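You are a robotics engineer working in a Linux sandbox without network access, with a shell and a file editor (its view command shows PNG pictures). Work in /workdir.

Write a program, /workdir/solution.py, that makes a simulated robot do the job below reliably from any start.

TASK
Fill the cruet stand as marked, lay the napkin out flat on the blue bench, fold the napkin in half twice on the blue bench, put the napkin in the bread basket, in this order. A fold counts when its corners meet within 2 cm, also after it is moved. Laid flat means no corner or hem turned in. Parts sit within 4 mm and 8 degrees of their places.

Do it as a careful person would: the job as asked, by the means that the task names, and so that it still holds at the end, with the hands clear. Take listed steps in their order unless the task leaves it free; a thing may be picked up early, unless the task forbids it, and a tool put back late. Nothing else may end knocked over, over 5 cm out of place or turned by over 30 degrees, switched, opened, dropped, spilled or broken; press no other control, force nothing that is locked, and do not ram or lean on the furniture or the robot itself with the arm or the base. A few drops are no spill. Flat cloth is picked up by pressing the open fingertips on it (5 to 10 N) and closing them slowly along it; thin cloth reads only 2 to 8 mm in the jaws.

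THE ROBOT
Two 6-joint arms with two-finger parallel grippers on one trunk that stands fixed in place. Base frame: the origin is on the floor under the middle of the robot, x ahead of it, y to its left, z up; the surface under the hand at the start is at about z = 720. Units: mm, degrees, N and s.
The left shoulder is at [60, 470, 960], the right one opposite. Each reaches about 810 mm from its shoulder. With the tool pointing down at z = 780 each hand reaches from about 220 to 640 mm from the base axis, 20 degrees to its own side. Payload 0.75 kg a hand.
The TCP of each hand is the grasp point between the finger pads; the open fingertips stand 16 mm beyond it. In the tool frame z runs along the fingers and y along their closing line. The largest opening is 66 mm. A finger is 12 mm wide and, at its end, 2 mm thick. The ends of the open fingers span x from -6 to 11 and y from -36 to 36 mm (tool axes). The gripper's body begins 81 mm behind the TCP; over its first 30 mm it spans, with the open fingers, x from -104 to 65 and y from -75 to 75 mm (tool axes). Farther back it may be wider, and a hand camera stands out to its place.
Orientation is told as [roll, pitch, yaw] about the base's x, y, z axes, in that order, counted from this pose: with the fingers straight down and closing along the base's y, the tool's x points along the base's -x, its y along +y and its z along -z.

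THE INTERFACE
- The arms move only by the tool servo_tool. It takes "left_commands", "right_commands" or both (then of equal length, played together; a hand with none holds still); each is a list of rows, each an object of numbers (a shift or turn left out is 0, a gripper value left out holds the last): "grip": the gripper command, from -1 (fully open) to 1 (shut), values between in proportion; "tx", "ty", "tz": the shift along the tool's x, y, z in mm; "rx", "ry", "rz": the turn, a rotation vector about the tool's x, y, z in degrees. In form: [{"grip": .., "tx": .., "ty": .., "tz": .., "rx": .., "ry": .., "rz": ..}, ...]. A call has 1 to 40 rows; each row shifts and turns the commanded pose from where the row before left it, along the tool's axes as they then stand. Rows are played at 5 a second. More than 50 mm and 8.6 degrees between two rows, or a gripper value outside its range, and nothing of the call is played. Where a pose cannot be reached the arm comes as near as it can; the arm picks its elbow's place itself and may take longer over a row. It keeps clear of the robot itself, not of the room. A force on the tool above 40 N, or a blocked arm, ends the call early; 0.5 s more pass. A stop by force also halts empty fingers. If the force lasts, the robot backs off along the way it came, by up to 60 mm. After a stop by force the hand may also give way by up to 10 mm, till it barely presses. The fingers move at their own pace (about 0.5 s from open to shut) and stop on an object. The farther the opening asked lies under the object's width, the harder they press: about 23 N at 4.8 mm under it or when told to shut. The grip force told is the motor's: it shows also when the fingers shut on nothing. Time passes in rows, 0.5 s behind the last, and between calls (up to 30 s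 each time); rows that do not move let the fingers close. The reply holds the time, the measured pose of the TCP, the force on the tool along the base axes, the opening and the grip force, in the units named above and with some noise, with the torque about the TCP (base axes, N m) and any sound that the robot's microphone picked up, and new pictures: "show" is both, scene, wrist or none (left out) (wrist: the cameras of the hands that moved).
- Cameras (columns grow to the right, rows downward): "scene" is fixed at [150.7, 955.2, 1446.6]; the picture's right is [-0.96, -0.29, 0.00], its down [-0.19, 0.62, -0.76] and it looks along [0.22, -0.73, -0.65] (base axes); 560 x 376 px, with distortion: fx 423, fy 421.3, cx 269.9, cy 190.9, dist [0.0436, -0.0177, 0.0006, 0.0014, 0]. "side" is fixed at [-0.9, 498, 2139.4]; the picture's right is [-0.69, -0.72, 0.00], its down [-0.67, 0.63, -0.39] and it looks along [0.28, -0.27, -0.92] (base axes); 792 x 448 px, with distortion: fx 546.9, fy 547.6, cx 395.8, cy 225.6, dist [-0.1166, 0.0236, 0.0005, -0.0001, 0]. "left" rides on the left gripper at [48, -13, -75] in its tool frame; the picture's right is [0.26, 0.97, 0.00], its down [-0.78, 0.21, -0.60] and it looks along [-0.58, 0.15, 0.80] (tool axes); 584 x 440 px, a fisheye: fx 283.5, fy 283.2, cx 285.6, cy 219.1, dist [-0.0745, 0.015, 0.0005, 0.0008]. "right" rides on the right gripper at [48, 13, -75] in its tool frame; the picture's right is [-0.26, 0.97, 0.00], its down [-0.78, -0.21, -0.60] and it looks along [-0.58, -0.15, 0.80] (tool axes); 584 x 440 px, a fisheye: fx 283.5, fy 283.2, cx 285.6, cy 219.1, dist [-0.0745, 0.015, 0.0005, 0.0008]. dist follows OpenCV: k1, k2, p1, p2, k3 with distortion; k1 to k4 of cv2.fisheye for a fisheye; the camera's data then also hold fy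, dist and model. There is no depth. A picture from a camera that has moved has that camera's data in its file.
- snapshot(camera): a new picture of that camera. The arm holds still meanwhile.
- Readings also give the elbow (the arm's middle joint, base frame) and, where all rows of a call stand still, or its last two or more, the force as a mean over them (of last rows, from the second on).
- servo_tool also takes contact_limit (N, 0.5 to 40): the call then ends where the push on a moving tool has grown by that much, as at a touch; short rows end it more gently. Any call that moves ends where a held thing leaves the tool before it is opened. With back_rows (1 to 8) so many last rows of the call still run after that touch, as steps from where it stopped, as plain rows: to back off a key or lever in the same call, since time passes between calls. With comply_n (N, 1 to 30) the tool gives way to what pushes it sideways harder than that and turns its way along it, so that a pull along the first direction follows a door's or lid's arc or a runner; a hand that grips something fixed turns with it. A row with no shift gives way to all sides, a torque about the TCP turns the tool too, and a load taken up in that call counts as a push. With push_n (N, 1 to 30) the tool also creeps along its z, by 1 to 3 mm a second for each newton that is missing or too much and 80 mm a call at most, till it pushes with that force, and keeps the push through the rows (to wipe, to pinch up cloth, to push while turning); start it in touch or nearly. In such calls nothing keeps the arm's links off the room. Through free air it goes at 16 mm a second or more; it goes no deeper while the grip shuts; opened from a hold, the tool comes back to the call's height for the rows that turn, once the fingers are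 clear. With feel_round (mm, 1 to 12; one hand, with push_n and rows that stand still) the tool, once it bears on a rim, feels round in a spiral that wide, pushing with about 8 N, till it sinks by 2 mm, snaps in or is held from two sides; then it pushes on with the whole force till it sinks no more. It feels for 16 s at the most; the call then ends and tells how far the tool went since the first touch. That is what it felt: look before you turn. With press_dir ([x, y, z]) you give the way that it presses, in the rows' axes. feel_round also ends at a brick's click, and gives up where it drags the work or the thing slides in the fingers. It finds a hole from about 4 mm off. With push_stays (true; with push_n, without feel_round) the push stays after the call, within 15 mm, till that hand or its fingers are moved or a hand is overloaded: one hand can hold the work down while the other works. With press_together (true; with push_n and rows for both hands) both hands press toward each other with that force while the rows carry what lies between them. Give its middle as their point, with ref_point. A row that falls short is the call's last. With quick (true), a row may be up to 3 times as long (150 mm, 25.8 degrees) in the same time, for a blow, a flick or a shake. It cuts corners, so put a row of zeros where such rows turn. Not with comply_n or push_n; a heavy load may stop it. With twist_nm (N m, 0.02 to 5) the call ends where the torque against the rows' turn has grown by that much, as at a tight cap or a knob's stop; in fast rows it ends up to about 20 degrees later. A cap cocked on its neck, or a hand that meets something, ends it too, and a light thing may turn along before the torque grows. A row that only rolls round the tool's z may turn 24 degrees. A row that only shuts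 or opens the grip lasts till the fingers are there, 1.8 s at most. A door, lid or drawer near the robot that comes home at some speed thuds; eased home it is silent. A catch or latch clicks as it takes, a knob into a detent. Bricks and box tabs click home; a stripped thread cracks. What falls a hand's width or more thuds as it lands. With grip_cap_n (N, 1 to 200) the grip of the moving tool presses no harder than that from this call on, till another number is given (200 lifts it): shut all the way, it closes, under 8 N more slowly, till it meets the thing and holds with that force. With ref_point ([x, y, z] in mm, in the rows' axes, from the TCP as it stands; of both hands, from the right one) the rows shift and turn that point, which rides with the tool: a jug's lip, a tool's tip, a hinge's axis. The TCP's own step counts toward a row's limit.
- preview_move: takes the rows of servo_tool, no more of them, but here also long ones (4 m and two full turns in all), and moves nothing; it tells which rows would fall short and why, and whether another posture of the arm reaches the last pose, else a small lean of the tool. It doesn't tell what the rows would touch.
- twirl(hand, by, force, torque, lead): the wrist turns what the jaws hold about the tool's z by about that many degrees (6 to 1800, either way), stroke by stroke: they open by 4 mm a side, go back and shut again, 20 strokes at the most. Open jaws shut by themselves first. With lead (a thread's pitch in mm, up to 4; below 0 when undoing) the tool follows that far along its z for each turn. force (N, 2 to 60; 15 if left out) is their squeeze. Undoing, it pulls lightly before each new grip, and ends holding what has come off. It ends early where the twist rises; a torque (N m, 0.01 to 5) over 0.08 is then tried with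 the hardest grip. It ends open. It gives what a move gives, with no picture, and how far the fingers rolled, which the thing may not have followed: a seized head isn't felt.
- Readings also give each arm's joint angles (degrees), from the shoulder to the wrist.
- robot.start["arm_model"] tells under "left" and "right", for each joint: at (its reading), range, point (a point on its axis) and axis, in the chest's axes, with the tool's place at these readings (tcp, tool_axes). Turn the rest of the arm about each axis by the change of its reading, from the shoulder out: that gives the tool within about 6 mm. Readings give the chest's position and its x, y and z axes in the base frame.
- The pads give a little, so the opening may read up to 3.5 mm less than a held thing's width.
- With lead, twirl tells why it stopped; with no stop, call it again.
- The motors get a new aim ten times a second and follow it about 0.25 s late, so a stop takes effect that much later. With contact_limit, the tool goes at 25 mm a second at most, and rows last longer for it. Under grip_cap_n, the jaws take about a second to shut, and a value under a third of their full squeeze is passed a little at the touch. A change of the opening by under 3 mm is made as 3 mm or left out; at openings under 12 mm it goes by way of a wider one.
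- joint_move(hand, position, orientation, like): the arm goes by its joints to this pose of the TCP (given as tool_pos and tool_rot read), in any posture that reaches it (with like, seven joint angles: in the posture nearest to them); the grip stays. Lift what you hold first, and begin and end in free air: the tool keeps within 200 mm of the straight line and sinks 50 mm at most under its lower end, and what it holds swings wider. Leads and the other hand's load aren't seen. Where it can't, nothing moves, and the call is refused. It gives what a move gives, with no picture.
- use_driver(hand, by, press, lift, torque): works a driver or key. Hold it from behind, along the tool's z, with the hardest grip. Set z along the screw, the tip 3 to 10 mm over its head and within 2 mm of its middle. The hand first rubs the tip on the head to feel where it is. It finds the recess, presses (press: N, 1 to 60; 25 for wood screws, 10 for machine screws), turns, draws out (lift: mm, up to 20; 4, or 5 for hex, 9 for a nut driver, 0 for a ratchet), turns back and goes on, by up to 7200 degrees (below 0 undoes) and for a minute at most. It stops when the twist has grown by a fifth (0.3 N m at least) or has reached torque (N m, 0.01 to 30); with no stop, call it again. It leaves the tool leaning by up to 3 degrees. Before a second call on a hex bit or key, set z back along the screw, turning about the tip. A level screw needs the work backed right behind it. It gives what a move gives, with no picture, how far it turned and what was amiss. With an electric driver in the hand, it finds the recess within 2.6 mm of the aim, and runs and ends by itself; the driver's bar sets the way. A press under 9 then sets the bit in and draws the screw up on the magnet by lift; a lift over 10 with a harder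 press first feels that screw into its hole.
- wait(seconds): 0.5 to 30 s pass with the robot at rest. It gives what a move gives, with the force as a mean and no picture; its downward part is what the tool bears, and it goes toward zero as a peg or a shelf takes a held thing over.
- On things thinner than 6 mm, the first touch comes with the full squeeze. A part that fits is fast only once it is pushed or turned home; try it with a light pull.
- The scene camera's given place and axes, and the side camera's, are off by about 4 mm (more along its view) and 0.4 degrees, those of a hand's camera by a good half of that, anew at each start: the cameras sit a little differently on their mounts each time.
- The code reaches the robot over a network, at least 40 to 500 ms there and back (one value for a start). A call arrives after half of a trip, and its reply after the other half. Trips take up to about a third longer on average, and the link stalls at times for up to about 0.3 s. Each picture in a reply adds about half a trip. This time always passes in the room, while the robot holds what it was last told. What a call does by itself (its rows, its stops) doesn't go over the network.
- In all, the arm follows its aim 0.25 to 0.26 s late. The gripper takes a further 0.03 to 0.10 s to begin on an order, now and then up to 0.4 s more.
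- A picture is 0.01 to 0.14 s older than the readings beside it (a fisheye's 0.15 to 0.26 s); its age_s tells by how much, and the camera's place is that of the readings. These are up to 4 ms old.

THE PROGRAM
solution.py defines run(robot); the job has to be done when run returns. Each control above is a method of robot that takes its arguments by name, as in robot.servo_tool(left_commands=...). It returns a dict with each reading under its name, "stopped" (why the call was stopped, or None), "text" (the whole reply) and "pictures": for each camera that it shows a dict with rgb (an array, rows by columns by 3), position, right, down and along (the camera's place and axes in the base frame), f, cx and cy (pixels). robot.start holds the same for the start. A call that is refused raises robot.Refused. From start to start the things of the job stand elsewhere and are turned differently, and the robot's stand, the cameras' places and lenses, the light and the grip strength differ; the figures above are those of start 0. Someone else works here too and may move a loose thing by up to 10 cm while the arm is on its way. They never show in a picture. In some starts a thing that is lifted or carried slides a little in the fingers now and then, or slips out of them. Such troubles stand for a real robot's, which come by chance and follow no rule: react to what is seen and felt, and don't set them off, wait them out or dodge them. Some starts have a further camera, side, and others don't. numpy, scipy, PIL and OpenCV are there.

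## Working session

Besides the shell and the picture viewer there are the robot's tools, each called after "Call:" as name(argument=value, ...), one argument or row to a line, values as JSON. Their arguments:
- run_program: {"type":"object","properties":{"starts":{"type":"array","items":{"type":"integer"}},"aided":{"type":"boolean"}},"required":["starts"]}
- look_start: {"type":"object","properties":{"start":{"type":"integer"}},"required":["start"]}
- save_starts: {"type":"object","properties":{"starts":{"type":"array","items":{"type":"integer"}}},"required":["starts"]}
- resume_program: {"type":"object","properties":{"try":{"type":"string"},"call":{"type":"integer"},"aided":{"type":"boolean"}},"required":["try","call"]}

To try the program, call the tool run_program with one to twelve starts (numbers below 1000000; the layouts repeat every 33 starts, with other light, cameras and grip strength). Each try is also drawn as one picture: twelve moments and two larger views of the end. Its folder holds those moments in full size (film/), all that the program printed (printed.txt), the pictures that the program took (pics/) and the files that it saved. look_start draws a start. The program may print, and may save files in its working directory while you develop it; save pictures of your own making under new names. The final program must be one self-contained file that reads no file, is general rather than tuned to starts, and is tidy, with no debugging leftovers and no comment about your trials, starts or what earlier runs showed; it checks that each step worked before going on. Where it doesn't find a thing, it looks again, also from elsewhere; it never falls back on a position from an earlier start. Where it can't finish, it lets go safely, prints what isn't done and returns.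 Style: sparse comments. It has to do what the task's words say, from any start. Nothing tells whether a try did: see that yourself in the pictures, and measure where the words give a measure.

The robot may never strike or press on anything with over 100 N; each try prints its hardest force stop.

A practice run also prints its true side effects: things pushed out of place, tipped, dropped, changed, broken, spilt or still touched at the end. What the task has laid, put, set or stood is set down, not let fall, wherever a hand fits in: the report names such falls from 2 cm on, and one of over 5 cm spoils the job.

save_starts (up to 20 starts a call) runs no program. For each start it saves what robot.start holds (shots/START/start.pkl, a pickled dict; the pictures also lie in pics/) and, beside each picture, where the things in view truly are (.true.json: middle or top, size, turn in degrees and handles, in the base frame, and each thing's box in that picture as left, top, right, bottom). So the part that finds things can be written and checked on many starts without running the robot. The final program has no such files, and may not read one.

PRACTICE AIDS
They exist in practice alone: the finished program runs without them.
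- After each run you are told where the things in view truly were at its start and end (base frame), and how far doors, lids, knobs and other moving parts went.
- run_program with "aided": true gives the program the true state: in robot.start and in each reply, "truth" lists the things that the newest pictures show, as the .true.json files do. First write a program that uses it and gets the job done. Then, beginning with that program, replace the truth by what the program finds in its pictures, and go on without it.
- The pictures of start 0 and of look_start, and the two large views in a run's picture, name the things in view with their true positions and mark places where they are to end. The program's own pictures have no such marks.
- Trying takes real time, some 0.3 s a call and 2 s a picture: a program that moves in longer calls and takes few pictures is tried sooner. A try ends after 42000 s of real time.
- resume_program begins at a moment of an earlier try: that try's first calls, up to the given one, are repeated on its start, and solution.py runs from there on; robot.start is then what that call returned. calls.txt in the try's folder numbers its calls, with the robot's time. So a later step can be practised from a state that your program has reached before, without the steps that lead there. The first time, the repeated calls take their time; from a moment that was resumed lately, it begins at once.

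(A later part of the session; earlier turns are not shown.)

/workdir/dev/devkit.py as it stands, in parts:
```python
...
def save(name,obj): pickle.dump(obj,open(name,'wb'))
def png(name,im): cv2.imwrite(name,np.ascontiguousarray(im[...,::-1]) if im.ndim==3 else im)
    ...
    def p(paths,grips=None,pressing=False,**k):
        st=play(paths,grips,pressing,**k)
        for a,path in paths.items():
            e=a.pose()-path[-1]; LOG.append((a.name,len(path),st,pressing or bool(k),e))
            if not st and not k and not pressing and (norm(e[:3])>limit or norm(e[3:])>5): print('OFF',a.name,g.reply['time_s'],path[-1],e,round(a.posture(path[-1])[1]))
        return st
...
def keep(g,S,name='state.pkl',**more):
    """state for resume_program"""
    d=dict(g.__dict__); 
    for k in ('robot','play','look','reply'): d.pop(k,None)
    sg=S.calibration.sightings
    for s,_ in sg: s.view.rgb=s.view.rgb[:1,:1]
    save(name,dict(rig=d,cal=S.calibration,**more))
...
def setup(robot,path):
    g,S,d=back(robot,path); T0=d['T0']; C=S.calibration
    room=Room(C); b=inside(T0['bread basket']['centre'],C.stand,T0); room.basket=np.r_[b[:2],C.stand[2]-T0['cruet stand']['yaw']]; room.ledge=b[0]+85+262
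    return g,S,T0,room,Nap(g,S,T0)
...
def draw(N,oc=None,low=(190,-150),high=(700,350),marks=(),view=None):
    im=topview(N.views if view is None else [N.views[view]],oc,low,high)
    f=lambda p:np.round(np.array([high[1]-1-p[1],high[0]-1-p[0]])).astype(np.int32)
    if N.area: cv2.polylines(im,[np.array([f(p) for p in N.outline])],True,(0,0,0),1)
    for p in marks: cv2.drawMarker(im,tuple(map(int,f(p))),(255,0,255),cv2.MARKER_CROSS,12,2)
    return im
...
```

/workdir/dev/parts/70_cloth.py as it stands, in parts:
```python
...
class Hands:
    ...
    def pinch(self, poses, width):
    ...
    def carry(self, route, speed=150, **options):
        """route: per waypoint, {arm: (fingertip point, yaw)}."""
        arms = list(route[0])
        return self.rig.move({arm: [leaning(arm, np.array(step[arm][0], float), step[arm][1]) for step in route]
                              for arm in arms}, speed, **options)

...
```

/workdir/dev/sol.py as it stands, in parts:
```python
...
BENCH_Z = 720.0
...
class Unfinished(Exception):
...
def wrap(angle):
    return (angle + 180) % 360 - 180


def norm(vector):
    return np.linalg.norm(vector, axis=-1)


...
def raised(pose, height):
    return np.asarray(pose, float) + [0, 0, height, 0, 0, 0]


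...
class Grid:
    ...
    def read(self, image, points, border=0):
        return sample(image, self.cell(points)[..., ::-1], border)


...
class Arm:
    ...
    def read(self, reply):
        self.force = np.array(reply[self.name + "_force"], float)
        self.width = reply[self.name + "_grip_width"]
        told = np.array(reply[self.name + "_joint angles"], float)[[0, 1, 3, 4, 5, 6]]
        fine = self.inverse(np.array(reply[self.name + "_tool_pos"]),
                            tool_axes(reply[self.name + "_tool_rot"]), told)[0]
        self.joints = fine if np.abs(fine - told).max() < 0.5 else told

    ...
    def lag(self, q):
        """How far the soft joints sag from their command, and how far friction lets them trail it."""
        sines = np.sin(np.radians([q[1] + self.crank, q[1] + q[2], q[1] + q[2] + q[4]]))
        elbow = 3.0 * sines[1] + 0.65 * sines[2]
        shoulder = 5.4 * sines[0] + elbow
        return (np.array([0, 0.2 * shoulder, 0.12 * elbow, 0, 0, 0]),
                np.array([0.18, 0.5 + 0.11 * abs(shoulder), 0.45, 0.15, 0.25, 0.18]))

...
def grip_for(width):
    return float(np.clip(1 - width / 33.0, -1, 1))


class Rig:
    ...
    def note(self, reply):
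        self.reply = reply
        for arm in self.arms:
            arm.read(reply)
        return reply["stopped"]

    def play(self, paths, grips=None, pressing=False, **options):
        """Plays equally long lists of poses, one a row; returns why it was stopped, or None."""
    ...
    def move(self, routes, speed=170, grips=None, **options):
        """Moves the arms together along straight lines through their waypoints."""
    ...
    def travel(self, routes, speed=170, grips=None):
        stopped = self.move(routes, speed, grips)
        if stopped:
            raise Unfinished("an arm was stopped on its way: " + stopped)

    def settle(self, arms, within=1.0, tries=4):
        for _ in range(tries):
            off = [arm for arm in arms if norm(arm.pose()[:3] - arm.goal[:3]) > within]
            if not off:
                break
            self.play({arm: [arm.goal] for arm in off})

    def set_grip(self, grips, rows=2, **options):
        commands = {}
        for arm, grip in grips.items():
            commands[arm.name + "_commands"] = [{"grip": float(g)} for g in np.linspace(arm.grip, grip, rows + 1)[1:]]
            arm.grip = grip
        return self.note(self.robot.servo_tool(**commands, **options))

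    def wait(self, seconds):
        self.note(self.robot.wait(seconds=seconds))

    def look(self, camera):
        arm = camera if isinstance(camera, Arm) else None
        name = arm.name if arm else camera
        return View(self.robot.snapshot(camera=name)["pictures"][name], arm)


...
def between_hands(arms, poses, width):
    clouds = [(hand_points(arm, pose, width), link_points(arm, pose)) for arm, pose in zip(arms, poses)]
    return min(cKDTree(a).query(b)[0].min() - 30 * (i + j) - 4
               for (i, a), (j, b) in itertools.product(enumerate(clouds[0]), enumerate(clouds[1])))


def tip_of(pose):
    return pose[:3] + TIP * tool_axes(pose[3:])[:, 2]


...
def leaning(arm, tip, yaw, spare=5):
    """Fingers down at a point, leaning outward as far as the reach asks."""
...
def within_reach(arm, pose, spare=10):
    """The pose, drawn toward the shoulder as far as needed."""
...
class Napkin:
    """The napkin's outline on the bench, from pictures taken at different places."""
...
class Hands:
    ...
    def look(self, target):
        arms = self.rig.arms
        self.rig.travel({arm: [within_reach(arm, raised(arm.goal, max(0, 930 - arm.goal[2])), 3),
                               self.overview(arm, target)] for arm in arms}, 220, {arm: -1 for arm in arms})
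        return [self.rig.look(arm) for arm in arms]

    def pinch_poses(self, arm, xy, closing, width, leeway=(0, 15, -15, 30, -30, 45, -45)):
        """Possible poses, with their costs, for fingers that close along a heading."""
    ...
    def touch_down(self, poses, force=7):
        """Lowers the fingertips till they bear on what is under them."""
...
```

```bash
cd /workdir; cat dev/parts/60_napkin.py dev/parts/70_cloth.py
```

```text
# ---------------------------------------------------------------- seeing the napkin

def hues(rgb):
    """Redness against green, and warmth against blue."""
    r, g, b = np.moveaxis(rgb, -1, 0) + 4
    return (r - g) / (r + g), (r - b) / (r + b), (g - b) / (g + b)


def spread_out(values, known, sigma):
    """Fills a raster from its known cells."""
    known = known.astype(np.float32)
    blur = lambda image: cv2.GaussianBlur(image, (0, 0), sigma)
    return (blur(values * known) + 1e-3 * np.median(values[known > 0])) / (blur(known) + 1e-3)


def cloth_in(view, grid, room, z):
    """For each cell: whether this picture shows cloth there, and whether it shows the cell at all."""
    points = at_height(grid.points, z)
    pixels = view.project(points)
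    rgb = sample(smooth(view, 0.5), pixels)
    hidden = blind(view, 4)
    paint_hull(hidden, view, on_stand(room.calibration.stand, box_surface((-85, 85), (-70, 70), (-28, 0), 200)))
    for xy, steps in room.posts.values():
        paint_hull(hidden, view, np.vstack([at_height(xy[:2] + (r + 3) * circle(12)[:, :2], h)
                                            for r, top in steps for h in (BENCH_Z, top)]))
    shown = (sample(hidden, pixels, 1) == 0) & (points[..., 0] < room.ledge - 4)
    red, warm, yellow = hues(rgb)
    checks = shown & (red > 0.24) & (yellow < 0.4 * red) & (rgb[..., 0] > 45)
    checks = cv2.morphologyEx(checks.astype(np.uint8), cv2.MORPH_OPEN, disc(2 / grid.step))
    if checks.sum() * grid.step ** 2 < 200:
        return np.zeros(grid.shape, bool), shown
    distance = ndimage.distance_transform_edt(checks == 0) * grid.step
    near = shown & (distance < 18) & (warm > -0.08)
    whites = near & (red < np.percentile(red[near], 25))
    white, tint = np.median(warm[whites]), np.median(yellow[whites])
    bench = spread_out(warm, shown & (distance > 30) & (warm < white - 0.03), 12 / grid.step)
    cloth = shown & (distance < 45) & (warm > (white + bench) / 2) & (yellow < tint + 0.06 + 0.3 * np.maximum(red, 0))
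    return cloth, shown


class Napkin:
    """The napkin's outline on the bench, from pictures taken at different places."""

    def __init__(self, views, room, z=BENCH_Z + 3):
        self.grid = grid = Grid((150, -480), (780, 520), 1.0)
        self.views = views
        masks, shown = np.array([cloth_in(view, grid, room, z) for view in views]).transpose(1, 0, 2, 3)
        mask = (masks.any(0) & (masks | ~shown).all(0)).astype(np.uint8)
        mask = cv2.morphologyEx(cv2.morphologyEx(mask, cv2.MORPH_CLOSE, disc(2)), cv2.MORPH_OPEN, disc(2))
        contours = cv2.findContours(mask, cv2.RETR_EXTERNAL, cv2.CHAIN_APPROX_NONE)[0]
        self.area = max(map(cv2.contourArea, contours), default=0)
        if self.area:
            contour = max(contours, key=cv2.contourArea)
            self.mask = cv2.drawContours(np.zeros_like(mask), [contour], 0, 1, -1)
            self.outline = grid.point(contour[:, 0, ::-1])
            self.middle = grid.points[self.mask > 0].mean(0)


# ---------------------------------------------------------------- handling the napkin

class Hands:
    def __init__(self, rig, survey, room):
        self.rig, self.survey, self.room = rig, survey, room
        self.log = []
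        self.floor = {arm: BENCH_Z + 5 for arm in rig.arms}

    def overview(self, arm, target):
        line = target[:2] - arm.shoulder[:2]
        wrist = np.r_[arm.shoulder[:2] + np.clip(norm(line) - 230, 200, 470) * unit(line), 1230]
        return aimed(arm, wrist, at_height(target, BENCH_Z), 0)

    def look(self, target):
        arms = self.rig.arms
        self.rig.travel({arm: [within_reach(arm, raised(arm.goal, max(0, 930 - arm.goal[2])), 3),
                               self.overview(arm, target)] for arm in arms}, 220, {arm: -1 for arm in arms})
        return [self.rig.look(arm) for arm in arms]

    def pinch_poses(self, arm, xy, closing, width, leeway=(0, 15, -15, 30, -30, 45, -45)):
        """Possible poses, with their costs, for fingers that close along a heading."""
        radial = heading(xy - arm.shoulder[:2])
        found = []
        for off, flip in itertools.product(leeway, (0, 180)):
            yaw = radial + wrap(closing - 90 + off + flip - radial)
            outward = -1 if abs(yaw - radial) < 90 else 1
            for tilt in (0, 8, 16, 24, 30, 36, 42):
                pose = tipped(at_height(xy, self.floor[arm]), tool_axes([0, outward * tilt, yaw]), yaw)
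                if in_reach(arm, pose, 4) and self.room.clearance(arm, pose, width) > 8:
                    found.append((abs(off) + 0.7 * tilt + 0.1 * abs(yaw - radial), pose))
                    break
        return sorted(found, key=lambda entry: entry[0])

    def touch_down(self, poses, force=7):
        """Lowers the fingertips till they bear on what is under them."""
        pushes = {arm: np.r_[arm.give(-force * UP), 0, 0, 0] for arm in poses}
        levels = {arm: pose[2] for arm, pose in poses.items()}
        for _ in range(6):
            goals = {arm: raised(pose, levels[arm] - pose[2]) + pushes[arm] for arm, pose in poses.items()}
            self.rig.move({arm: [goal] for arm, goal in goals.items()}, 40, pressing=True)
            sunk = {arm: levels[arm] - arm.pose()[2] for arm in poses}
            print("sunk", np.array(list(sunk.values())), np.array([p[2] for p in pushes.values()]), [arm.force for arm in goals])
            levels = {arm: arm.pose()[2] for arm in poses}
            if all(sunk[arm] < -0.3 * pushes[arm][2] for arm in poses):
                break
        return {arm: raised(pose, levels[arm] - pose[2]) + pushes[arm] for arm, pose in poses.items()}

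    def pinch(self, poses, width):
        rig = self.rig
        rig.travel({arm: [raised(pose, 12)] for arm, pose in poses.items()}, 90, {arm: grip_for(width) for arm in poses})
        rig.settle(list(poses), 2.5, 2)
        goals = self.touch_down(poses)
        self.log += [rig.look(arm) for arm in poses]
        rig.play({arm: [goal] * 10 for arm, goal in goals.items()},
                 {arm: np.r_[np.linspace(arm.grip, 1, 9), 1] for arm in poses}, pressing=True)
        self.log += [rig.look(arm) for arm in poses]
        for arm in poses:
            print(arm.name, poses[arm], tip_of(arm.pose()) - tip_of(poses[arm]), arm.width, arm.force)
            arm.goal = arm.pose()

    def carry(self, route, speed=150, **options):
        """route: per waypoint, {arm: (fingertip point, yaw)}."""
        arms = list(route[0])
        return self.rig.move({arm: [leaning(arm, np.array(step[arm][0], float), step[arm][1]) for step in route]
                              for arm in arms}, speed, **options)

    def pair_poses(self, points, closings, width):
        arms = self.rig.arms
        options = [self.pinch_poses(arm, xy, closing, width)[:8] for arm, xy, closing in zip(arms, points, closings)]
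        spin = 90 - heading(points[0] - points[1])
        span = norm(points[0] - points[1]) - 15
        middle = self.middle
        for (_, a), (_, b) in sorted(itertools.product(*options), key=lambda pair: pair[0][0] + pair[1][0]):
            later = [[leaning(arm, np.array([x, middle + arm.side * span / 2, z]), pose[5] + spin)
                      for arm, pose in zip(arms, (a, b))] for x, z in ((240, 1080), (550, BENCH_Z + 15))]
            if all(between_hands(arms, poses, width) > 10 and all(map(in_reach, arms, poses, (3, 3)))
                   for poses in [(a, b)] + later):
                return a, b
        return None

    def cycle(self, points, closings, width=40, most=280):
        rig, arms = self.rig, self.rig.arms
        poses = dict(zip(arms, self.pair_poses(np.array(points, float), closings, width)))
        rig.travel({arm: [within_reach(arm, raised(pose, 180), 4), raised(pose, 60)] for arm, pose in poses.items()}, 220)
        self.pinch(poses, width)
        if min(arm.width for arm in arms) < 1.4:
            raise Unfinished("miss")
        tips = [tip_of(arm.pose()) for arm in arms]
        spin, span = 90 - heading(tips[0] - tips[1]), norm(tips[0] - tips[1]) - 10

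        def both(x, z, span):
            return {arm: ([x, self.middle + arm.side * span / 2, BENCH_Z + z], poses[arm][5] + spin) for arm in arms}

        print(self.carry([{arm: (tip + [0, 0, 80], poses[arm][5]) for arm, tip in zip(arms, tips)},
                          both(380, 250, span), both(300, 370, span)]))
        for want in np.arange(span + 10, 310, 10):
            st = self.carry([both(300, 370, want)], 60, pressing=True)
            got = norm(tip_of(arms[0].pose()) - tip_of(arms[1].pose()))
            print(round(want), round(want - got, 1), end="; ")
            if st or want - got > 5:
                print(st)
                break
        span = norm(tip_of(arms[0].pose()) - tip_of(arms[1].pose()))
        print("span", span, [arm.force for arm in arms], [arm.width for arm in arms])
        self.shots = [rig.look("scene"), rig.look("side")]
        span -= 4
        print(self.carry([both(230, 340, span)]))
        rig.wait(0.7)
        print(self.carry([both(560, 15, span)], 120))
        rig.set_grip({arm: grip_for(35) for arm in arms})
        rig.travel({arm: [within_reach(arm, raised(arm.goal, 70), 3)] for arm in arms})
```

```bash
cd /workdir; cat dev/parts/50_survey.py; cat dev/build.sh dev/last.sh dev/show.py; tail -5 runs/021_start0/calls.txt; cat runs/023_start0/printed.txt
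```

```text
# ---------------------------------------------------------------- looking around

def camera_on_tool(arm):
    """The hand camera's place, and the middle of its free field of view, in the tool frame."""
    return np.array([48.0, -13.0 * arm.side, -75.0]), unit([-0.2, 0.05 * arm.side, 0.98])


def viewpoint(arm, target, yaw, slant, distance):
    """The pose from which the hand's camera sees the target along a ray that leans toward yaw."""
    place, ray = camera_on_tool(arm)
    angles = np.array([0.0, 11.5 - slant, yaw])
    return np.r_[np.asarray(target) - tool_axes(angles) @ (place + distance * ray), angles]


def aimed(arm, wrist, target, roll):
    """The pose with the wrist at this point and the camera on the target, rolled about its line of sight."""
    place, axes = camera_on_tool(arm)[0] + [0, 0, arm.hand], TOOL_DOWN
    for _ in range(8):
        line = unit(target - wrist - axes @ place)
        yaw = heading((target - wrist)[:2])
        level = about_z(yaw) @ about_y(11.5 - np.degrees(np.arctan2(line[:2] @ toward(yaw), -line[2])))
        axes = turn(roll * line) @ level @ TOOL_DOWN
    return np.r_[wrist + arm.hand * axes[:, 2], tool_angles(axes)]


def in_reach(arm, poses, spare=8):
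    return all(arm.posture(pose)[1] > spare for pose in np.atleast_2d(poses))


class Survey:
    def __init__(self, rig):
        self.rig, self.calibration = rig, Calibration(rig.arms)

    def parking(self, arm):
        return np.array([380, arm.side * 520, 1080, 0, 0, 0.0])

    def go(self, arm, pose, floor=930):
        """To a pose high over the bench, rising first where the hand is low."""
        route = [pose]
        if arm.goal[2] < min(floor, pose[2]) - 5:
            route.insert(0, within_reach(arm, raised(arm.goal, min(floor, pose[2]) - arm.goal[2])))
        self.rig.travel({arm: route}, speed=220)

    def park(self, arm):
        self.go(arm, self.parking(arm))

    def see(self, arm, pose):
        self.go(arm, pose)
        return self.rig.look(arm)

    def see_stand(self, view, hidden=None):
        sighting = sight_stand(view, self.calibration.stand, hidden)
        if sighting:
            self.calibration.add(sighting)
        return sighting

    def find_stand(self):
        left = self.rig.left
        for x, y in [(320, 330), (320, 130), (320, 530), (500, 330), (500, 130), (500, 530)]:
            view = self.see(left, viewpoint(left, [x, y, STAND_TOP], 0, 11.5 + (x - 320) / 12, 400))
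            if self.see_stand(view):
                return view
        raise Unfinished("the cruet stand was not found")

    def calibrate(self, arm, poses, wanted):
        """Sees the stand in several postures."""
        views, seen = [], 0
        for pose in poses:
            if seen < wanted and in_reach(arm, pose, 8):
                views.append(self.see(arm, pose))
                seen += self.see_stand(views[-1]) is not None
        if seen < 4:
            raise Unfinished("the %s hand could not see the cruet stand" % arm.name)
        return views

    def middle(self):
        return on_stand(self.calibration.stand, np.zeros(3))

    def near_poses(self, arm):
        for yaw, slant, distance in [(80, 30, 300), (140, 15, 280), (20, 0, 270), (-60, 35, 320), (-120, 25, 300),
                                     (-170, 35, 380), (-90, 5, 270), (-30, 20, 300), (40, 20, 300)]:
            options = [viewpoint(arm, self.middle(), yaw, slant + more, distance + farther)
                       for farther in range(0, 301, 30) for more in (0, 8, 16, 24, -10)]
            yield from [pose for pose in options if in_reach(arm, pose, 15) and pose[2] > 915 and pose[0] > 215][:1]

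    def far_poses(self, arm):
        for azimuth, radius, z, roll in [(62, 540, 1130, 0), (68, 560, 1080, 40), (52, 560, 1090, 30),
                                         (45, 550, 1080, -25), (55, 500, 1170, -45), (66, 560, 1070, -30),
                                         (66, 500, 1200, 20), (56, 570, 1060, 0), (60, 530, 1140, 45)]:
            wrist = np.r_[arm.shoulder[:2] + radius * toward(azimuth), z]
            yield aimed(arm, wrist, self.middle(), roll)

    def calibrate_both(self):
        left, right = self.rig.arms
        self.park(right)
        views = [self.find_stand()]
        self.park(left)
        self.calibrate(right, self.far_poses(right), 6)
        self.park(right)
        return views + self.calibrate(left, self.near_poses(left), 7)

    def sweep(self):
        """Pictures of the bench around the stand."""
        left, views = self.rig.left, []
        for x, across, yaw in [(400, 160, 30), (560, 130, 0), (620, -130, -15), (450, -170, -45)]:
            target = [x, self.calibration.stand[1] + across, BENCH_Z]
            pose = viewpoint(left, target, yaw, 28, 400)
            views.append(self.see(left, within_reach(left, np.r_[max(pose[0], 290), pose[1:]])))
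        return views


def within_reach(arm, pose, spare=10):
    """The pose, drawn toward the shoulder as far as needed."""
    inward = np.r_[unit(arm.shoulder[:2] - pose[:2]), np.zeros(4)]
    for back in range(0, 300, 10):
        if in_reach(arm, pose + back * inward, spare):
            return pose + back * inward
    return pose
#!/bin/sh
cd /workdir/dev; cat parts/*.py > sol.py; python3 -m py_compile sol.py
#!/bin/sh
cd /workdir; r=$(ls runs | tail -1); date +%T; echo $r; tail -1 runs/$r/calls.txt
cd dev; python3 - "$r" "${1:-3}" "${2:-1}" <<'P'
import sys,glob,cv2
from common import sheet
f=sorted(glob.glob('/workdir/runs/%s/top*.png'%sys.argv[1]))
sheet([cv2.imread(x)[...,::-1] for x in f],min(len(f),int(sys.argv[2])),'o.png',float(sys.argv[3]))
P
import sys,glob
from devkit import *
from common import sheet
d=pickle.load(open(glob.glob('/workdir/runs/%s*/log.pkl'%sys.argv[1])[0],'rb'))
V=d['views']; cols=int(sys.argv[2]) if len(sys.argv)>2 else 3
if len(sys.argv)>4: V=[V[int(i)] for i in sys.argv[4].split(',')]
ims=[cv2.putText(np.ascontiguousarray(v.rgb[:440,:584] if v.rgb.shape[1]<700 else v.rgb[:440,100:684]).copy(),str(i),(5,20),0,.7,(0,255,0),2) for i,v in enumerate(V)]
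sheet(ims,cols,'/workdir/dev/o.png',float(sys.argv[3]) if len(sys.argv)>3 else 0.8)
142 196.1 s servo_tool
143 201.6 s servo_tool
144 201.7 s snapshot
145 201.8 s snapshot
146 201.8 s snapshot
sunk [-3.1 -1.2] [-5.3 -7.5] [array([-0.1,  1.5, 18.8]), array([ 1. , -0.9, 20. ])]
left [398. 195. 741.   0.   0. -65.] [-2.3 -3.   3.2] 8.2 [ 0.4 -2.4 17.7]
right [292. -28. 741.   0.   0.  80.] [-0.6  0.8  1.3] 4.6 [-2.7 -3.4 13.8]
stopped in row 4 (right hand): the held thing left the tool; the commanded pose is now the measured one
243 1.3; 253 0.6; 263 1.1; 273 1.1; 283 0.7; 293 1.1; 303 2.2; span 300.46872449147594 [array([ 5.2, -3.2,  3.5]), array([ 4.9, 10.2,  5.4])] [2.1, 0.0]
None
None
free [[338, 226, 726], [339, 223, 721], [331, 151, 732], [563, 231, 730]] 0.37 775.0 
```

```bash
cd /workdir; cat dev/parts/20_stand.py; ls runs/021_start0 runs/023_start0
```

```text
# ---------------------------------------------------------------- seeing: edges and masks

def finger_outline(width, sign):
    """Cross-sections of one finger in the tool frame."""
    levels = [(16, -2, 10, 2), (0, -3, 12, 8), (-25, -9, 18, 15), (-50, -15, 27, 22), (-72, -28, 25, 24)]
    return [np.array([[x, sign * (width / 2 + y), z] for x in (x0, x1) for y in (-1, thick)], float)
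            for z, x0, x1, thick in levels]


def paint_hull(mask, view, points):
    pixels = np.clip(view.project(points), -2000, 2000)
    cv2.fillConvexPoly(mask, cv2.convexHull(np.round(pixels).astype(np.int32)), 1)


def blind(view, margin=6):
    """Where a picture shows the hand's own fingers, or nothing."""
    mask = np.zeros(view.rgb.shape[:2], np.uint8)
    if view.arm:
        position, axes = view.tool
        for sign in (1, -1):
            sections = finger_outline(view.width, sign)
            for a, b in zip(sections, sections[1:]):
                steps = np.linspace(a, b, 4)
                for k in range(3):
                    paint_hull(mask, view, steps[k:k + 2].reshape(-1, 3) @ axes.T + position)
        mask[norm(np.stack(np.indices(mask.shape)[::-1], -1) - view.middle) > view.focal[0]] = 1
        mask[int(view.middle[1] + 0.62 * view.focal[1]):] = 1
        mask = cv2.dilate(mask, disc(margin))
    mask[:2] = mask[-2:] = mask[:, :2] = mask[:, -2:] = 1
    return mask


def edge_normals(view, points, tangents, outward, pose=None):
    pixels = view.project(points, pose)
    along = view.project(points + 0.5 * tangents, pose) - pixels
    normals = unit(along[..., ::-1] * [1, -1])
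    side = np.sum(normals * (view.project(points + 0.5 * outward, pose) - pixels), -1)
    return pixels, normals * np.sign(side)[..., None]


def nearest_edges(image, pixels, normals, reach, strength):
    """The strongest step near each pixel along its normal; strength turns colour steps into a number."""
    offsets = np.arange(-reach - 1, reach + 1.01, 0.5)
    values = sample(image, pixels[:, None] + normals[:, None] * offsets[:, None])
    steps, offsets = strength(values[:, :-2] - values[:, 2:]), offsets[1:-1]
    best = np.argmax((steps * np.exp(-0.5 * (offsets / reach) ** 2))[:, 1:-1], 1) + 1
    a, b, c = (steps[np.arange(len(best)), best + k] for k in (-1, 0, 1))
    shift = offsets[best] + 0.5 * np.clip(0.5 * (a - c) / np.minimum(a - 2 * b + c, -1e-6), -1, 1)
    return pixels + normals * shift[:, None], b


def smooth(view, sigma=0.7):
    return cv2.GaussianBlur(view.rgb.astype(np.float32), (0, 0), sigma)


def circle(count):
    angles = np.linspace(0, 2 * np.pi, count, endpoint=False)
    return np.stack([np.cos(angles), np.sin(angles), np.zeros(count)], -1)


# ---------------------------------------------------------------- the cruet stand

STAND_HALF = np.array([85.0, 70.0])
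STAND_TOP = BENCH_Z + 28
WELL_FLOOR = BENCH_Z + 7
HANDLE = np.array([0.0, 28.0])
HANDLE_TOP = BENCH_Z + 156
# The wells as they are marked, with the lettering upright: OLIO, ACETO; SALE, STECCHINI, PEPE.
WELLS = {"oil flask": (-43, 28, 26), "vinegar flask": (43, 28, 26),
         "salt shaker": (-56, -36, 18), "toothpick pot": (0, -36, 18), "pepper shaker": (56, -36, 18)}


def stand_edges():
    points, normals = [], []
    for x, y, radius in WELLS.values():
        ring = circle(int(radius * 1.3))
        points.append([x, y, 0] + radius * ring)
        normals.append(-ring)
    wells = sum(map(len, points))
    for axis, sign in itertools.product((0, 1), (1, -1)):
        side = np.zeros((30, 3))
        side[:, 1 - axis] = np.linspace(-0.92, 0.92, 30) * STAND_HALF[1 - axis]
        side[:, axis] = sign * STAND_HALF[axis]
        points.append(side)
        normals.append(np.tile(sign * np.eye(3)[axis], (30, 1)))
    points = np.vstack(points)
    return points, np.vstack(normals), np.arange(len(points)) < wells


def on_stand(stand, points):
    """From the stand's frame, whose origin is the middle of its top, to the base frame."""
    return np.asarray(points, float) @ about_z(stand[2]).T + [stand[0], stand[1], STAND_TOP]


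def stand_pattern(yaw, step):
    reach = int(125 / step)
    local = (np.stack(np.indices((2 * reach + 1,) * 2), -1) - reach) * step @ about_z(yaw)[:2, :2]
    outside = (np.abs(local) - STAND_HALF).max(-1)
    pattern = (outside < 0).astype(np.float32)
    for x, y, radius in WELLS.values():
        pattern[norm(local - [x, y]) < radius] = 0.35
    weight = (outside < 14).astype(np.float32)
    return pattern, weight


def stand_guesses(view, around=None, hidden=None):
    """Likely [x, y, yaw] of the stand in one picture, best first."""
    step = 3.0
    grid = Grid((30, -250), (820, 820), step) if around is None else Grid(around[:2] - 175, around[:2] + 175, step)
    pixels = view.project(at_height(grid.points, STAND_TOP))
    wood = sample(smooth(view) @ np.float32([0.8, 0.5, -0.55]), pixels)
    seen = (sample(blind(view) if hidden is None else hidden, pixels, 1) == 0).astype(np.float32)
    guesses = []
    for yaw in np.arange(0, 360, 6.0) if around is None else around[2] + np.arange(-9, 10, 3):
        pattern, weight = stand_pattern(yaw, step)
        n, f, ff, t, tt, ft = (cv2.matchTemplate(a, b * weight, cv2.TM_CCORR) for a, b in [
            (seen, 1), (wood * seen, 1), (wood ** 2 * seen, 1),
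            (seen, pattern), (seen, pattern ** 2), (wood * seen, pattern)])
        n = np.maximum(n, 1)
        spread = np.maximum(ff - f * f / n, 100 * n) * np.maximum(tt - t * t / n, 0.05 * n)
        score = (ft - f * t / n) / np.sqrt(spread) * np.minimum(1, n / weight.sum() + 0.3)
        cell = np.unravel_index(np.argmax(score), score.shape)
        guesses.append((score[cell], np.r_[grid.point(np.array(cell) + len(pattern) // 2), yaw]))
    guesses.sort(key=lambda guess: -guess[0])
    kept = []
    for score, guess in guesses:
        if score > 0.35 and all(abs(wrap(guess[2] - other[2])) > 30 for other in kept):
            kept.append(guess)
    return kept[:3]


class Sighting:
    """A camera's pose in the stand's frame, fitted to the edges of the stand's top."""

    def __init__(self, view, stand, hidden=None, reaches=(8, 6, 4, 3, 2, 2)):
        self.view = view
        hidden = blind(view) if hidden is None else hidden
        points, normals, in_well = stand_edges()
        image = smooth(view)
        channels = np.where(in_well[:, None], [0.45, 0.55, 0.0], [1.0, 0.2, -0.4])
        position = about_z(-stand[2]) @ (view.position - on_stand(stand, np.zeros(3)))
        axes = about_z(-stand[2]) @ view.axes
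        prior = np.array([80, 80, 80, 40, 40, 40, 4.0])
        fit = np.zeros(7)
        self.count = self.share = 0

        def pose(x):
            return position + x[:3], turn(x[3:6]) @ axes

        for reach in reaches:
            pixels, across = edge_normals(view, points, np.cross(normals, UP), normals, pose(fit))
            found, step = nearest_edges(image, pixels, across, reach, lambda d: np.einsum("nkc,nc->nk", d, channels))
            shown = sample(hidden, pixels, 1) == 0
            good = shown & (step > 3)
            if good.sum() < 40:
                return

            def misfit(x):
                gaps = np.sum((view.project(points[good], pose(x)) - found[good]) * across[good], 1)
                return np.r_[gaps + x[6], x / prior]

            result = least_squares(misfit, fit, loss="cauchy", f_scale=reach / 6, max_nfev=12)
            fit = result.x
        close = np.abs(result.fun[:-7]) < 0.7
        self.count = int(close.sum())
        self.share = min((close & (in_well[good] == kind)).sum() / max((shown & (in_well == kind)).sum(), 12)
                         for kind in (True, False))
        self.position, self.axes = pose(fit)
        spread = np.linalg.inv(result.jac.T @ result.jac)[:6, :6] * 0.45 ** 2
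        self.whiten = np.linalg.inv(np.linalg.cholesky(spread + np.diag([0.3] * 3 + [0.06] * 3) ** 2))

    def sure(self):
        return self.count >= 70 and self.share > 0.55

    def stand(self):
        """Where the stand is by this picture alone."""
        axes = self.view.axes @ self.axes.T
        middle = self.view.on_plane(self.view.project(np.zeros(3), (self.position, self.axes)), STAND_TOP)
        return np.r_[middle[:2], heading(axes[:, 0])]

    def misfit(self, errors, stand):
        position, axes = self.view.pose_with(errors)
        back = about_z(-stand[2])
        return self.whiten @ np.r_[back @ (position - on_stand(stand, np.zeros(3))) - self.position,
                                   turn_of(back @ axes @ self.axes.T)]


def sight_stand(view, around=None, hidden=None):
    """Looks for the stand near where it was, then anywhere."""
    for guesses in ([lambda: [around], lambda: stand_guesses(view, around, hidden)] if around is not None else []) + [
            lambda: stand_guesses(view, None, hidden)]:
        sightings = [sighting for sighting in (Sighting(view, guess, hidden) for guess in guesses()) if sighting.sure()]
        if sightings:
            return max(sightings, key=lambda sighting: sighting.count)
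    return None


class Calibration:
    """Fits the arms' joint zeros and camera mounts, and the stand's place, to all sightings of the stand."""

    PRIOR = np.array([2, 1, 1, 4, 3, 4, 1.8, 1.8, 1.8, 0.25, 0.25, 0.25, 8, 8, 3])

    def __init__(self, arms):
        self.arms, self.sightings, self.places = arms, [], []

    @property
    def stand(self):
        return self.places[-1] if self.places else None

    def add(self, sighting):
        """Returns whether the stand turned out to have been moved."""
        known = sum(old.view.arm is sighting.view.arm for old, _ in self.sightings)
        seen = sighting.stand()
        limits = (6, 2.5) if known >= 5 else (30, 6) if known >= 2 else (90, 15)
        same = [norm(seen[:2] - place[:2]) < limits[0] and abs(wrap(seen[2] - place[2])) < limits[1]
                for place in self.places]
        moved = not any(same[-1:])
        if moved and len(same) > 1 and same[-2]:
            self.places.pop()
            self.sightings = [entry for entry in self.sightings if entry[1] < len(self.places)]
        elif moved:
            self.places.append(seen)
        self.sightings.append((sighting, len(self.places) - 1))
        self.solve()
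        return moved

    def solve(self):
        state = np.r_[np.concatenate([arm.errors for arm in self.arms]), np.ravel(self.places)]
        prior = np.r_[np.tile(self.PRIOR ** -2.0, 2), np.zeros(len(state) - 30)]
        for again in range(3):
            matrix, slope = np.diag(prior + 1e-6), prior * state
            for sighting, place in self.sightings:
                used = np.r_[15 * self.arms.index(sighting.view.arm) + np.arange(15), 30 + 3 * place + np.arange(3)]
                x = state[used]
                misfit = sighting.misfit(x[:15], x[15:])
                if not hasattr(sighting, "slopes") or np.abs(sighting.at - x).max() > 1:
                    sighting.at = x
                    sighting.slopes = np.array([sighting.misfit(y[:15], y[15:]) - misfit
                                                for y in x + 0.01 * np.eye(18)]).T / 0.01
                weight = 1 / (1 + misfit @ misfit / 25) if again or sighting is not self.sightings[-1][0] else 1
                matrix[np.ix_(used, used)] += weight * sighting.slopes.T @ sighting.slopes
                slope[used] += weight * sighting.slopes.T @ misfit
            state = state - np.linalg.solve(matrix, slope)
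        for k, arm in enumerate(self.arms):
            arm.errors = state[15 * k:15 * k + 15]
            arm.goal = arm.pose()
        self.places = list(state[30:].reshape(-1, 3))
runs/021_start0:
calls.txt
film
film.png
log.pkl
pics
printed.txt
solution.py
state.pkl
top.png
top1.png
top2.png
top30.png
top31.png
top32.png
top33.png

runs/023_start0:
calls.txt
film
film.png
log.pkl
pics
printed.txt
solution.py
state.pkl
top.png
top1.png
top2.png
top30.png
top31.png
top32.png
top33.png
```

View /workdir/runs/021_start0/top.png

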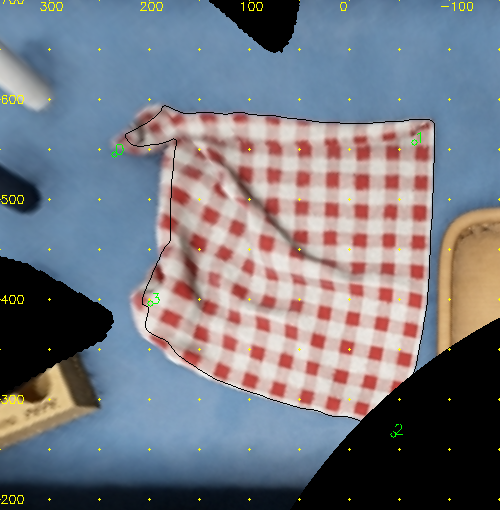

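```bash
cd /workdir; cat > solution.py <<'E'
import sys; sys.path.insert(0,'/workdir/dev')
from devkit import *
def trial(g,H,arm,xy,closing,width,mode,rows=10,force=7,tag=''):
    pose=H.pinch_poses(arm,np.array(xy,float),closing,width,(0,))[0][1]
    g.travel({arm:[raised(pose,70),raised(pose,12)]},150,{arm:grip_for(width)}); g.settle([arm],2.5,2)
    goal=H.touch_down({arm:pose},force)[arm]; w0=arm.width; z0=tip_of(arm.pose())[2]
    gr=np.r_[np.linspace(arm.grip,1,rows),1,1]
    if mode=='pos': g.play({arm:[goal]*len(gr)},{arm:gr},pressing=True)
    else:
        g.note(g.robot.servo_tool(**{arm.name+'_commands':[{'grip':float(x)} for x in gr]},push_n=force)); arm.grip=1.
        arm.command=arm.joints-arm.lag(arm.joints)[0]+0*arm.joints
    w1=arm.width; z1=tip_of(arm.pose())[2]; f1=arm.force[2]; arm.goal=arm.pose()
    g.wait(0.5); w2=arm.width
    st=g.move({arm:[raised(arm.goal,60)]},60); w3=arm.width
    png('top%s.png'%tag,g.look(arm).rgb)
    print(tag,xy,pose[3:],width,mode,rows,force,'w',w0,w1,w2,w3,'z',round(z0,1),round(z1,1),'f',f1,st and st[:50])
    g.move({arm:[raised(pose,6)]},60); g.set_grip({arm:grip_for(width)},4); g.move({arm:[raised(pose,70)]},120)
def run(robot):
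    g,S,T0,room,nap=setup(robot,'021_start0'); L,R=g.arms; H=Hands(g,S,room); H.middle=85
    g.travel({R:[[340,-20,900,0,0,0]]})
    trial(g,H,R,(345,-5),90,45,'pos',tag='1')
    trial(g,H,R,(400,-30),0,45,'push',tag='2')
    trial(g,H,R,(460,-30),90,64,'pos',tag='3')
    trial(g,H,R,(345,40),0,64,'push',tag='4')
    trial(g,H,R,(380,0),45,36,'push',tag='5')
    trial(g,H,R,(430,-20),135,45,'pos',5,tag='6')
E
dev/build.sh
```

```text
(no output)
```

Call:
resume_program(
  try="021_start0",
  call=146,
  aided=true,
)

```text
start 0: the program crashed; ended at 244 s after 21 calls; force stops 0; side effects: none; picture: runs/024_start0/film.png
truly, at the start (base frame, mm): cruet stand middle [320.0, 361.0, 798.0], turned -67.0 degrees; oil flask middle [430.0, 620.0, 783.0], turned -153.0 degrees; vinegar flask middle [584.0, 507.0, 783.0], turned 114.0 degrees; salt shaker middle [603.0, 321.0, 752.0], turned -137.0 degrees; pepper shaker middle [499.0, 333.0, 752.0], turned 139.0 degrees; toothpick pot middle [489.0, 464.0, 753.0], turned 77.0 degrees; napkin middle [479.0, 103.0, 743.0], its own corners [[418.0, 142.0, 724.0], [473.0, 30.0, 730.0], [584.0, 75.0, 725.0], [467.0, 248.0, 722.0]], 25% lying open; blue bench top [440.0, 110.0, 720.0], turned -90.0 degrees; bread basket top [355.0, -210.0, 726.0], turned -90.0 degrees; bread basket middle [355.0, -210.0, 735.0], turned -90.0 degrees
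truly, at the end (base frame, mm): cruet stand middle [320.0, 361.0, 798.0], turned -67.0 degrees; oil flask middle [430.0, 620.0, 783.0], turned -153.0 degrees; vinegar flask middle [584.0, 507.0, 783.0], turned 114.0 degrees; salt shaker middle [603.0, 321.0, 752.0], turned -137.0 degrees; pepper shaker middle [499.0, 333.0, 752.0], turned 139.0 degrees; toothpick pot middle [489.0, 464.0, 753.0], turned 77.0 degrees; napkin middle [445.0, 68.0, 727.0], its own corners [[539.0, 221.0, 733.0], [519.0, -75.0, 738.0], [277.0, -17.0, 721.0], [393.0, 204.0, 721.0]], 57% lying open; blue bench top [440.0, 110.0, 720.0], turned -90.0 degrees; bread basket top [355.0, -210.0, 726.0], turned -90.0 degrees; bread basket middle [355.0, -210.0, 735.0], turned -90.0 degrees; leaflet middle [827.0, 56.0, 903.0], turned -90.0 degrees
sunk [-1.4] [-8.8] [array([ 1.8,  2.7, 17.2])]
1 (345, -5) [0. 0. 0.] 45 pos 10 7 w 45.4 1.7 1.7 1.7 z 726.4 726.5 f 9.4 None
sunk [-1.6] [-9.2] [array([ 2.4,  2. , 17.7])]
OFF right 234.1 [395.4 -30.3 802.6  -0.5  -0.5  89.9] [ -3.4  -5.9 -19.7   1.    1.7   0. ] 19
2 (400, -30) [ 0.  0. 90.] 45 push 10 7 w 45.0 2.3 2.3 2.3 z 726.6 726.6 f 9.1 None
Traceback (most recent call last):
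  File "solution.py", line 23, in run
    trial(g,H,R,(460,-30),90,64,'pos',tag='3')
    ~~~~~^^^^^^^^^^^^^^^^^^^^^^^^^^^^^^^^^^^^^
  File "solution.py", line 4, in trial
    pose=H.pinch_poses(arm,np.array(xy,float),closing,width,(0,))[0][1]
         ~~~~~~~~~~~~~~~~~~~~~~~~~~~~~~~~~~~~~~~~~~~~~~~~~~~~~~~~^^^
IndexError: list index out of range
```

```bash
cd /workdir; dev/last.sh 2 1; python3 - <<'E'
import re
s=open('solution.py').read()
s=s.replace("    trial(g,H,R,(345,-5),90,45,'pos',tag='1')\n    trial(g,H,R,(400,-30),0,45,'push',tag='2')\n    trial(g,H,R,(460,-30),90,64,'pos',tag='3')\n","")
s=s[:s.index("    trial(g,H,R,(345,40)")]+'''    trial(g,H,R,(300,-20),28,45,'pos',tag='1')
    trial(g,H,R,(420,-20),90,64,'pos',tag='2')
    trial(g,H,R,(345,40),0,54,'pos',tag='3')
    trial(g,H,R,(380,0),45,36,'pos',tag='4')
    trial(g,H,R,(430,-20),135,45,'pos',5,tag='5')
    trial(g,H,R,(500,0),110,45,'pos',10,tag='6')
'''
s=s.replace("    pose=H.pinch_poses(arm,np.array(xy,float),closing,width,(0,))[0][1]\n","    pose=H.pinch_poses(arm,np.array(xy,float),closing,width,(0,))\n    if not pose: return print(tag,'no pose')\n    pose=pose[0][1]\n")
open('solution.py','w').write(s)
E
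```

```text
16:29:21
024_start0
167 243.5 s servo_tool
```

View /workdir/dev/o.png

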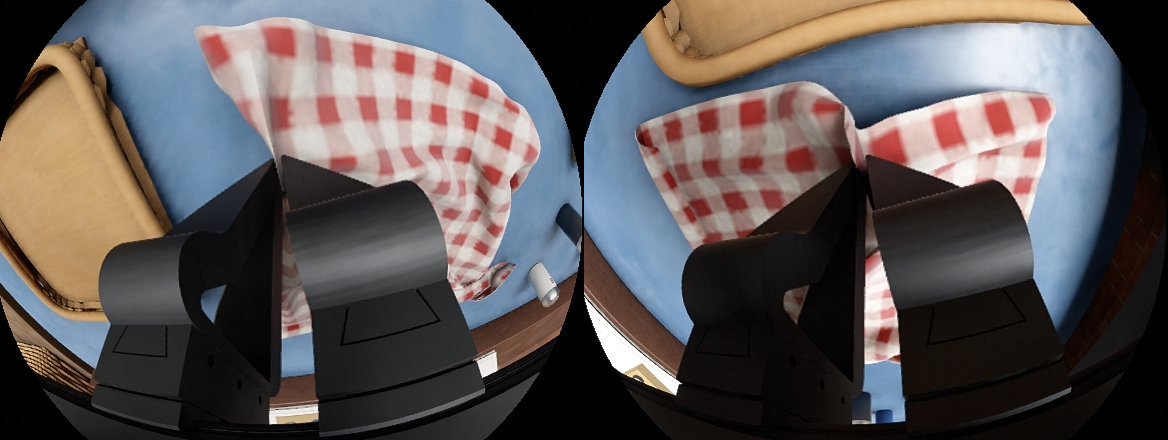

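Call:
resume_program(
  try="021_start0",
  call=146,
  aided=true,
)

```text
start 0: the program ran to its end; ended at 327 s after 61 calls; force stops 0; side effects: none; picture: runs/025_start0/film.png
truly, at the start (base frame, mm): cruet stand middle [320.0, 361.0, 798.0], turned -67.0 degrees; oil flask middle [430.0, 620.0, 783.0], turned -153.0 degrees; vinegar flask middle [584.0, 507.0, 783.0], turned 114.0 degrees; salt shaker middle [603.0, 321.0, 752.0], turned -137.0 degrees; pepper shaker middle [499.0, 333.0, 752.0], turned 139.0 degrees; toothpick pot middle [489.0, 464.0, 753.0], turned 77.0 degrees; napkin middle [479.0, 103.0, 743.0], its own corners [[418.0, 142.0, 724.0], [473.0, 30.0, 730.0], [584.0, 75.0, 725.0], [467.0, 248.0, 722.0]], 25% lying open; blue bench top [440.0, 110.0, 720.0], turned -90.0 degrees; bread basket top [355.0, -210.0, 726.0], turned -90.0 degrees; bread basket middle [355.0, -210.0, 735.0], turned -90.0 degrees
truly, at the end (base frame, mm): cruet stand middle [320.0, 361.0, 798.0], turned -67.0 degrees; oil flask middle [430.0, 620.0, 783.0], turned -153.0 degrees; vinegar flask middle [584.0, 507.0, 783.0], turned 114.0 degrees; salt shaker middle [603.0, 321.0, 752.0], turned -137.0 degrees; pepper shaker middle [499.0, 333.0, 752.0], turned 139.0 degrees; toothpick pot middle [489.0, 464.0, 753.0], turned 77.0 degrees; napkin middle [431.0, 66.0, 729.0], its own corners [[523.0, 192.0, 745.0], [486.0, -47.0, 721.0], [282.0, -60.0, 722.0], [376.0, 189.0, 721.0]], 49% lying open; blue bench top [440.0, 110.0, 720.0], turned -90.0 degrees; bread basket top [355.0, -210.0, 726.0], turned -90.0 degrees; bread basket middle [355.0, -210.0, 735.0], turned -90.0 degrees; leaflet middle [827.0, 56.0, 903.0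], turned -90.0 degrees
sunk [-1.6] [-7.7] [array([ 1.1,  1.3, 20.2])]
1 (300, -20) [  0.   0. 118.] 45 pos 10 7 w 45.6 2.1 2.1 2.1 z 726.6 726.1 f 13.6 None
sunk [-1.5] [-9.8] [array([ 1.9,  3.7, 18.9])]
2 (420, -20) [ 0.  0. -0.] 64 pos 10 7 w 64.4 1.9 1.9 1.9 z 726.5 726.1 f 12.3 None
sunk [-1.2] [-10.2] [array([ 0.4,  2.6, 16.6])]
3 (345, 40) [ 0.  0. 90.] 54 pos 10 7 w 54.3 1.9 1.9 1.7 z 726.2 726.5 f 15.4 None
sunk [-1.7] [-9.5] [array([ 1.9,  3.5, 17.1])]
4 (380, 0) [  0.   0. 135.] 36 pos 10 7 w 35.5 1.3 1.3 1.3 z 726.7 726.3 f 11.8 None
sunk [-0.8] [-10.] [array([-0.7,  0.5, 14.8])]
5 (430, -20) [ 0.  0. 45.] 45 pos 5 7 w 44.6 4.0 4.0 1.7 z 725.8 726.1 f 12.8 None
sunk [-5.1] [-12.6] [array([ 0.1,  3.2, 17.9])]
6 (500, 0) [  0. -24.  20.] 45 pos 10 7 w 44.5 2.7 2.7 2.5 z 730.3 730.3 f 15.7 None
```

```bash
cd /workdir
python3 - <<'E'
s=open('/workdir/dev/parts/70_cloth.py').read()
a=s.index("    def pair_poses")
s=s[:a]+'''    def lay_points(self, way):
        return ((600, 320), (290, 12)) if way < 0 else ((240, 330), (560, 12))

    def pair_poses(self, points, closings, width, way):
        arms = self.rig.arms
        options = [self.pinch_poses(arm, xy, closing, width)[:8] for arm, xy, closing in zip(arms, points, closings)]
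        span = norm(points[0] - points[1]) - 15
        for (_, a), (_, b) in sorted(itertools.product(*options), key=lambda pair: pair[0][0] + pair[1][0]):
            yaws = [pose[5] + wrap(-arm.side * (90 + 45 * way) - closing)
                    for arm, pose, closing in zip(arms, (a, b), closings)]
            later = [[leaning(arm, np.array([x, self.middle + arm.side * span / 2, BENCH_Z + z]), yaw)
                      for arm, yaw in zip(arms, yaws)] for x, z in self.lay_points(way)]
            if all(between_hands(arms, poses, width) > 10 and all(map(in_reach, arms, poses, (3, 3)))
                   for poses in [(a, b)] + later):
                return (a, b), yaws
        return None

    def cycle(self, points, closings, way, width=45):
        """closings: headings from the corners into the cloth; way: 1 to lay it away from the robot."""
        rig, arms = self.rig, self.rig.arms
        poses, yaws = self.pair_poses(np.array(points, float), closings, width, way)
        poses, yaws = dict(zip(arms, poses)), dict(zip(arms, yaws))
        rig.travel({arm: [within_reach(arm, raised(pose, 180), 4), raised(pose, 60)] for arm, pose in poses.items()}, 220)
        self.pinch(poses, width)
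        tips = [tip_of(arm.pose()) for arm in arms]
        span = norm(tips[0] - tips[1]) - 10
        print(self.carry([{arm: (tip + [0, 0, 70], poses[arm][5]) for arm, tip in zip(arms, tips)}], 90), [arm.width for arm in arms])
        if min(arm.width for arm in arms) < 1.2:
            raise Unfinished("miss")

        def both(x, z, span):
            return {arm: ([x, self.middle + arm.side * span / 2, BENCH_Z + z], yaws[arm]) for arm in arms}

        print(self.carry([both(400, 250, span), both(400, 340, span)]))
        for want in np.arange(span + 10, 310, 10):
            st = self.carry([both(400, 340, want)], 60, pressing=True)
            got = norm(tip_of(arms[0].pose()) - tip_of(arms[1].pose()))
            print(round(want), round(want - got, 1), end="; ")
            if st or want - got > 5:
                print(st)
                break
        span = norm(tip_of(arms[0].pose()) - tip_of(arms[1].pose()))
        print("span", span, [arm.force for arm in arms], [arm.width for arm in arms])
        self.shots = [rig.look("scene")]
        span -= 4
        start, end = self.lay_points(way)
        print(self.carry([both(*start, span)]))
        rig.wait(0.7)
        print(self.carry([both(*end, span)], 120))
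        self.shots += [rig.look("scene")] + [rig.look(arm) for arm in arms]
        self.release(arms)

    def release(self, arms):
        rig = self.rig
        goals = self.touch_down({arm: raised(arm.goal, self.floor[arm] - tip_of(arm.goal)[2]) for arm in arms}, 4)
        rig.play({arm: [goal] * 8 for arm, goal in goals.items()},
                 {arm: np.linspace(1, grip_for(48), 8) for arm in arms}, pressing=True)
        rig.travel({arm: [within_reach(arm, raised(arm.pose(), 70), 3)] for arm in arms})
'''
s=s.replace('''[goal] * 10 for arm, goal in goals.items()},
                 {arm: np.r_[np.linspace(arm.grip, 1, 9), 1] for''','''[goal] * 12 for arm, goal in goals.items()},
                 {arm: np.r_[np.linspace(arm.grip, 1, 10), 1, 1] for''')
s=s.replace("        self.log += [rig.look(arm) for arm in poses]\n","")
s=s.replace('''            print("sunk", np.array(list(sunk.values())), np.array([p[2] for p in pushes.values()]), [arm.force for arm in goals])\n''','')
open('/workdir/dev/parts/70_cloth.py','w').write(s)
E
cat > solution.py <<'E'
import sys; sys.path.insert(0,'/workdir/dev')
from devkit import *
def run(robot):
    g,S,T0,room,nap=setup(robot,'021_start0'); L,R=g.arms; H=Hands(g,S,room); H.middle=85
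    try:
        H.cycle([(402,180),(298,-22)],[-80,33],-1)
        V=H.look(np.array([400,90.])); oc=nap('free'); png('top.png',draw(Napkin(V,room),oc,view=1)); png('top0.png',g.look('side').rgb[:,150:650])
        save('log.pkl',dict(views=V,oc=oc)); keep(g,S,T0=T0)
    except Unfinished as e: print(e)
    for k,v in enumerate(H.shots): png('top3%d.png'%k,v.rgb)
E
dev/build.sh
```

```text
(no output)
```

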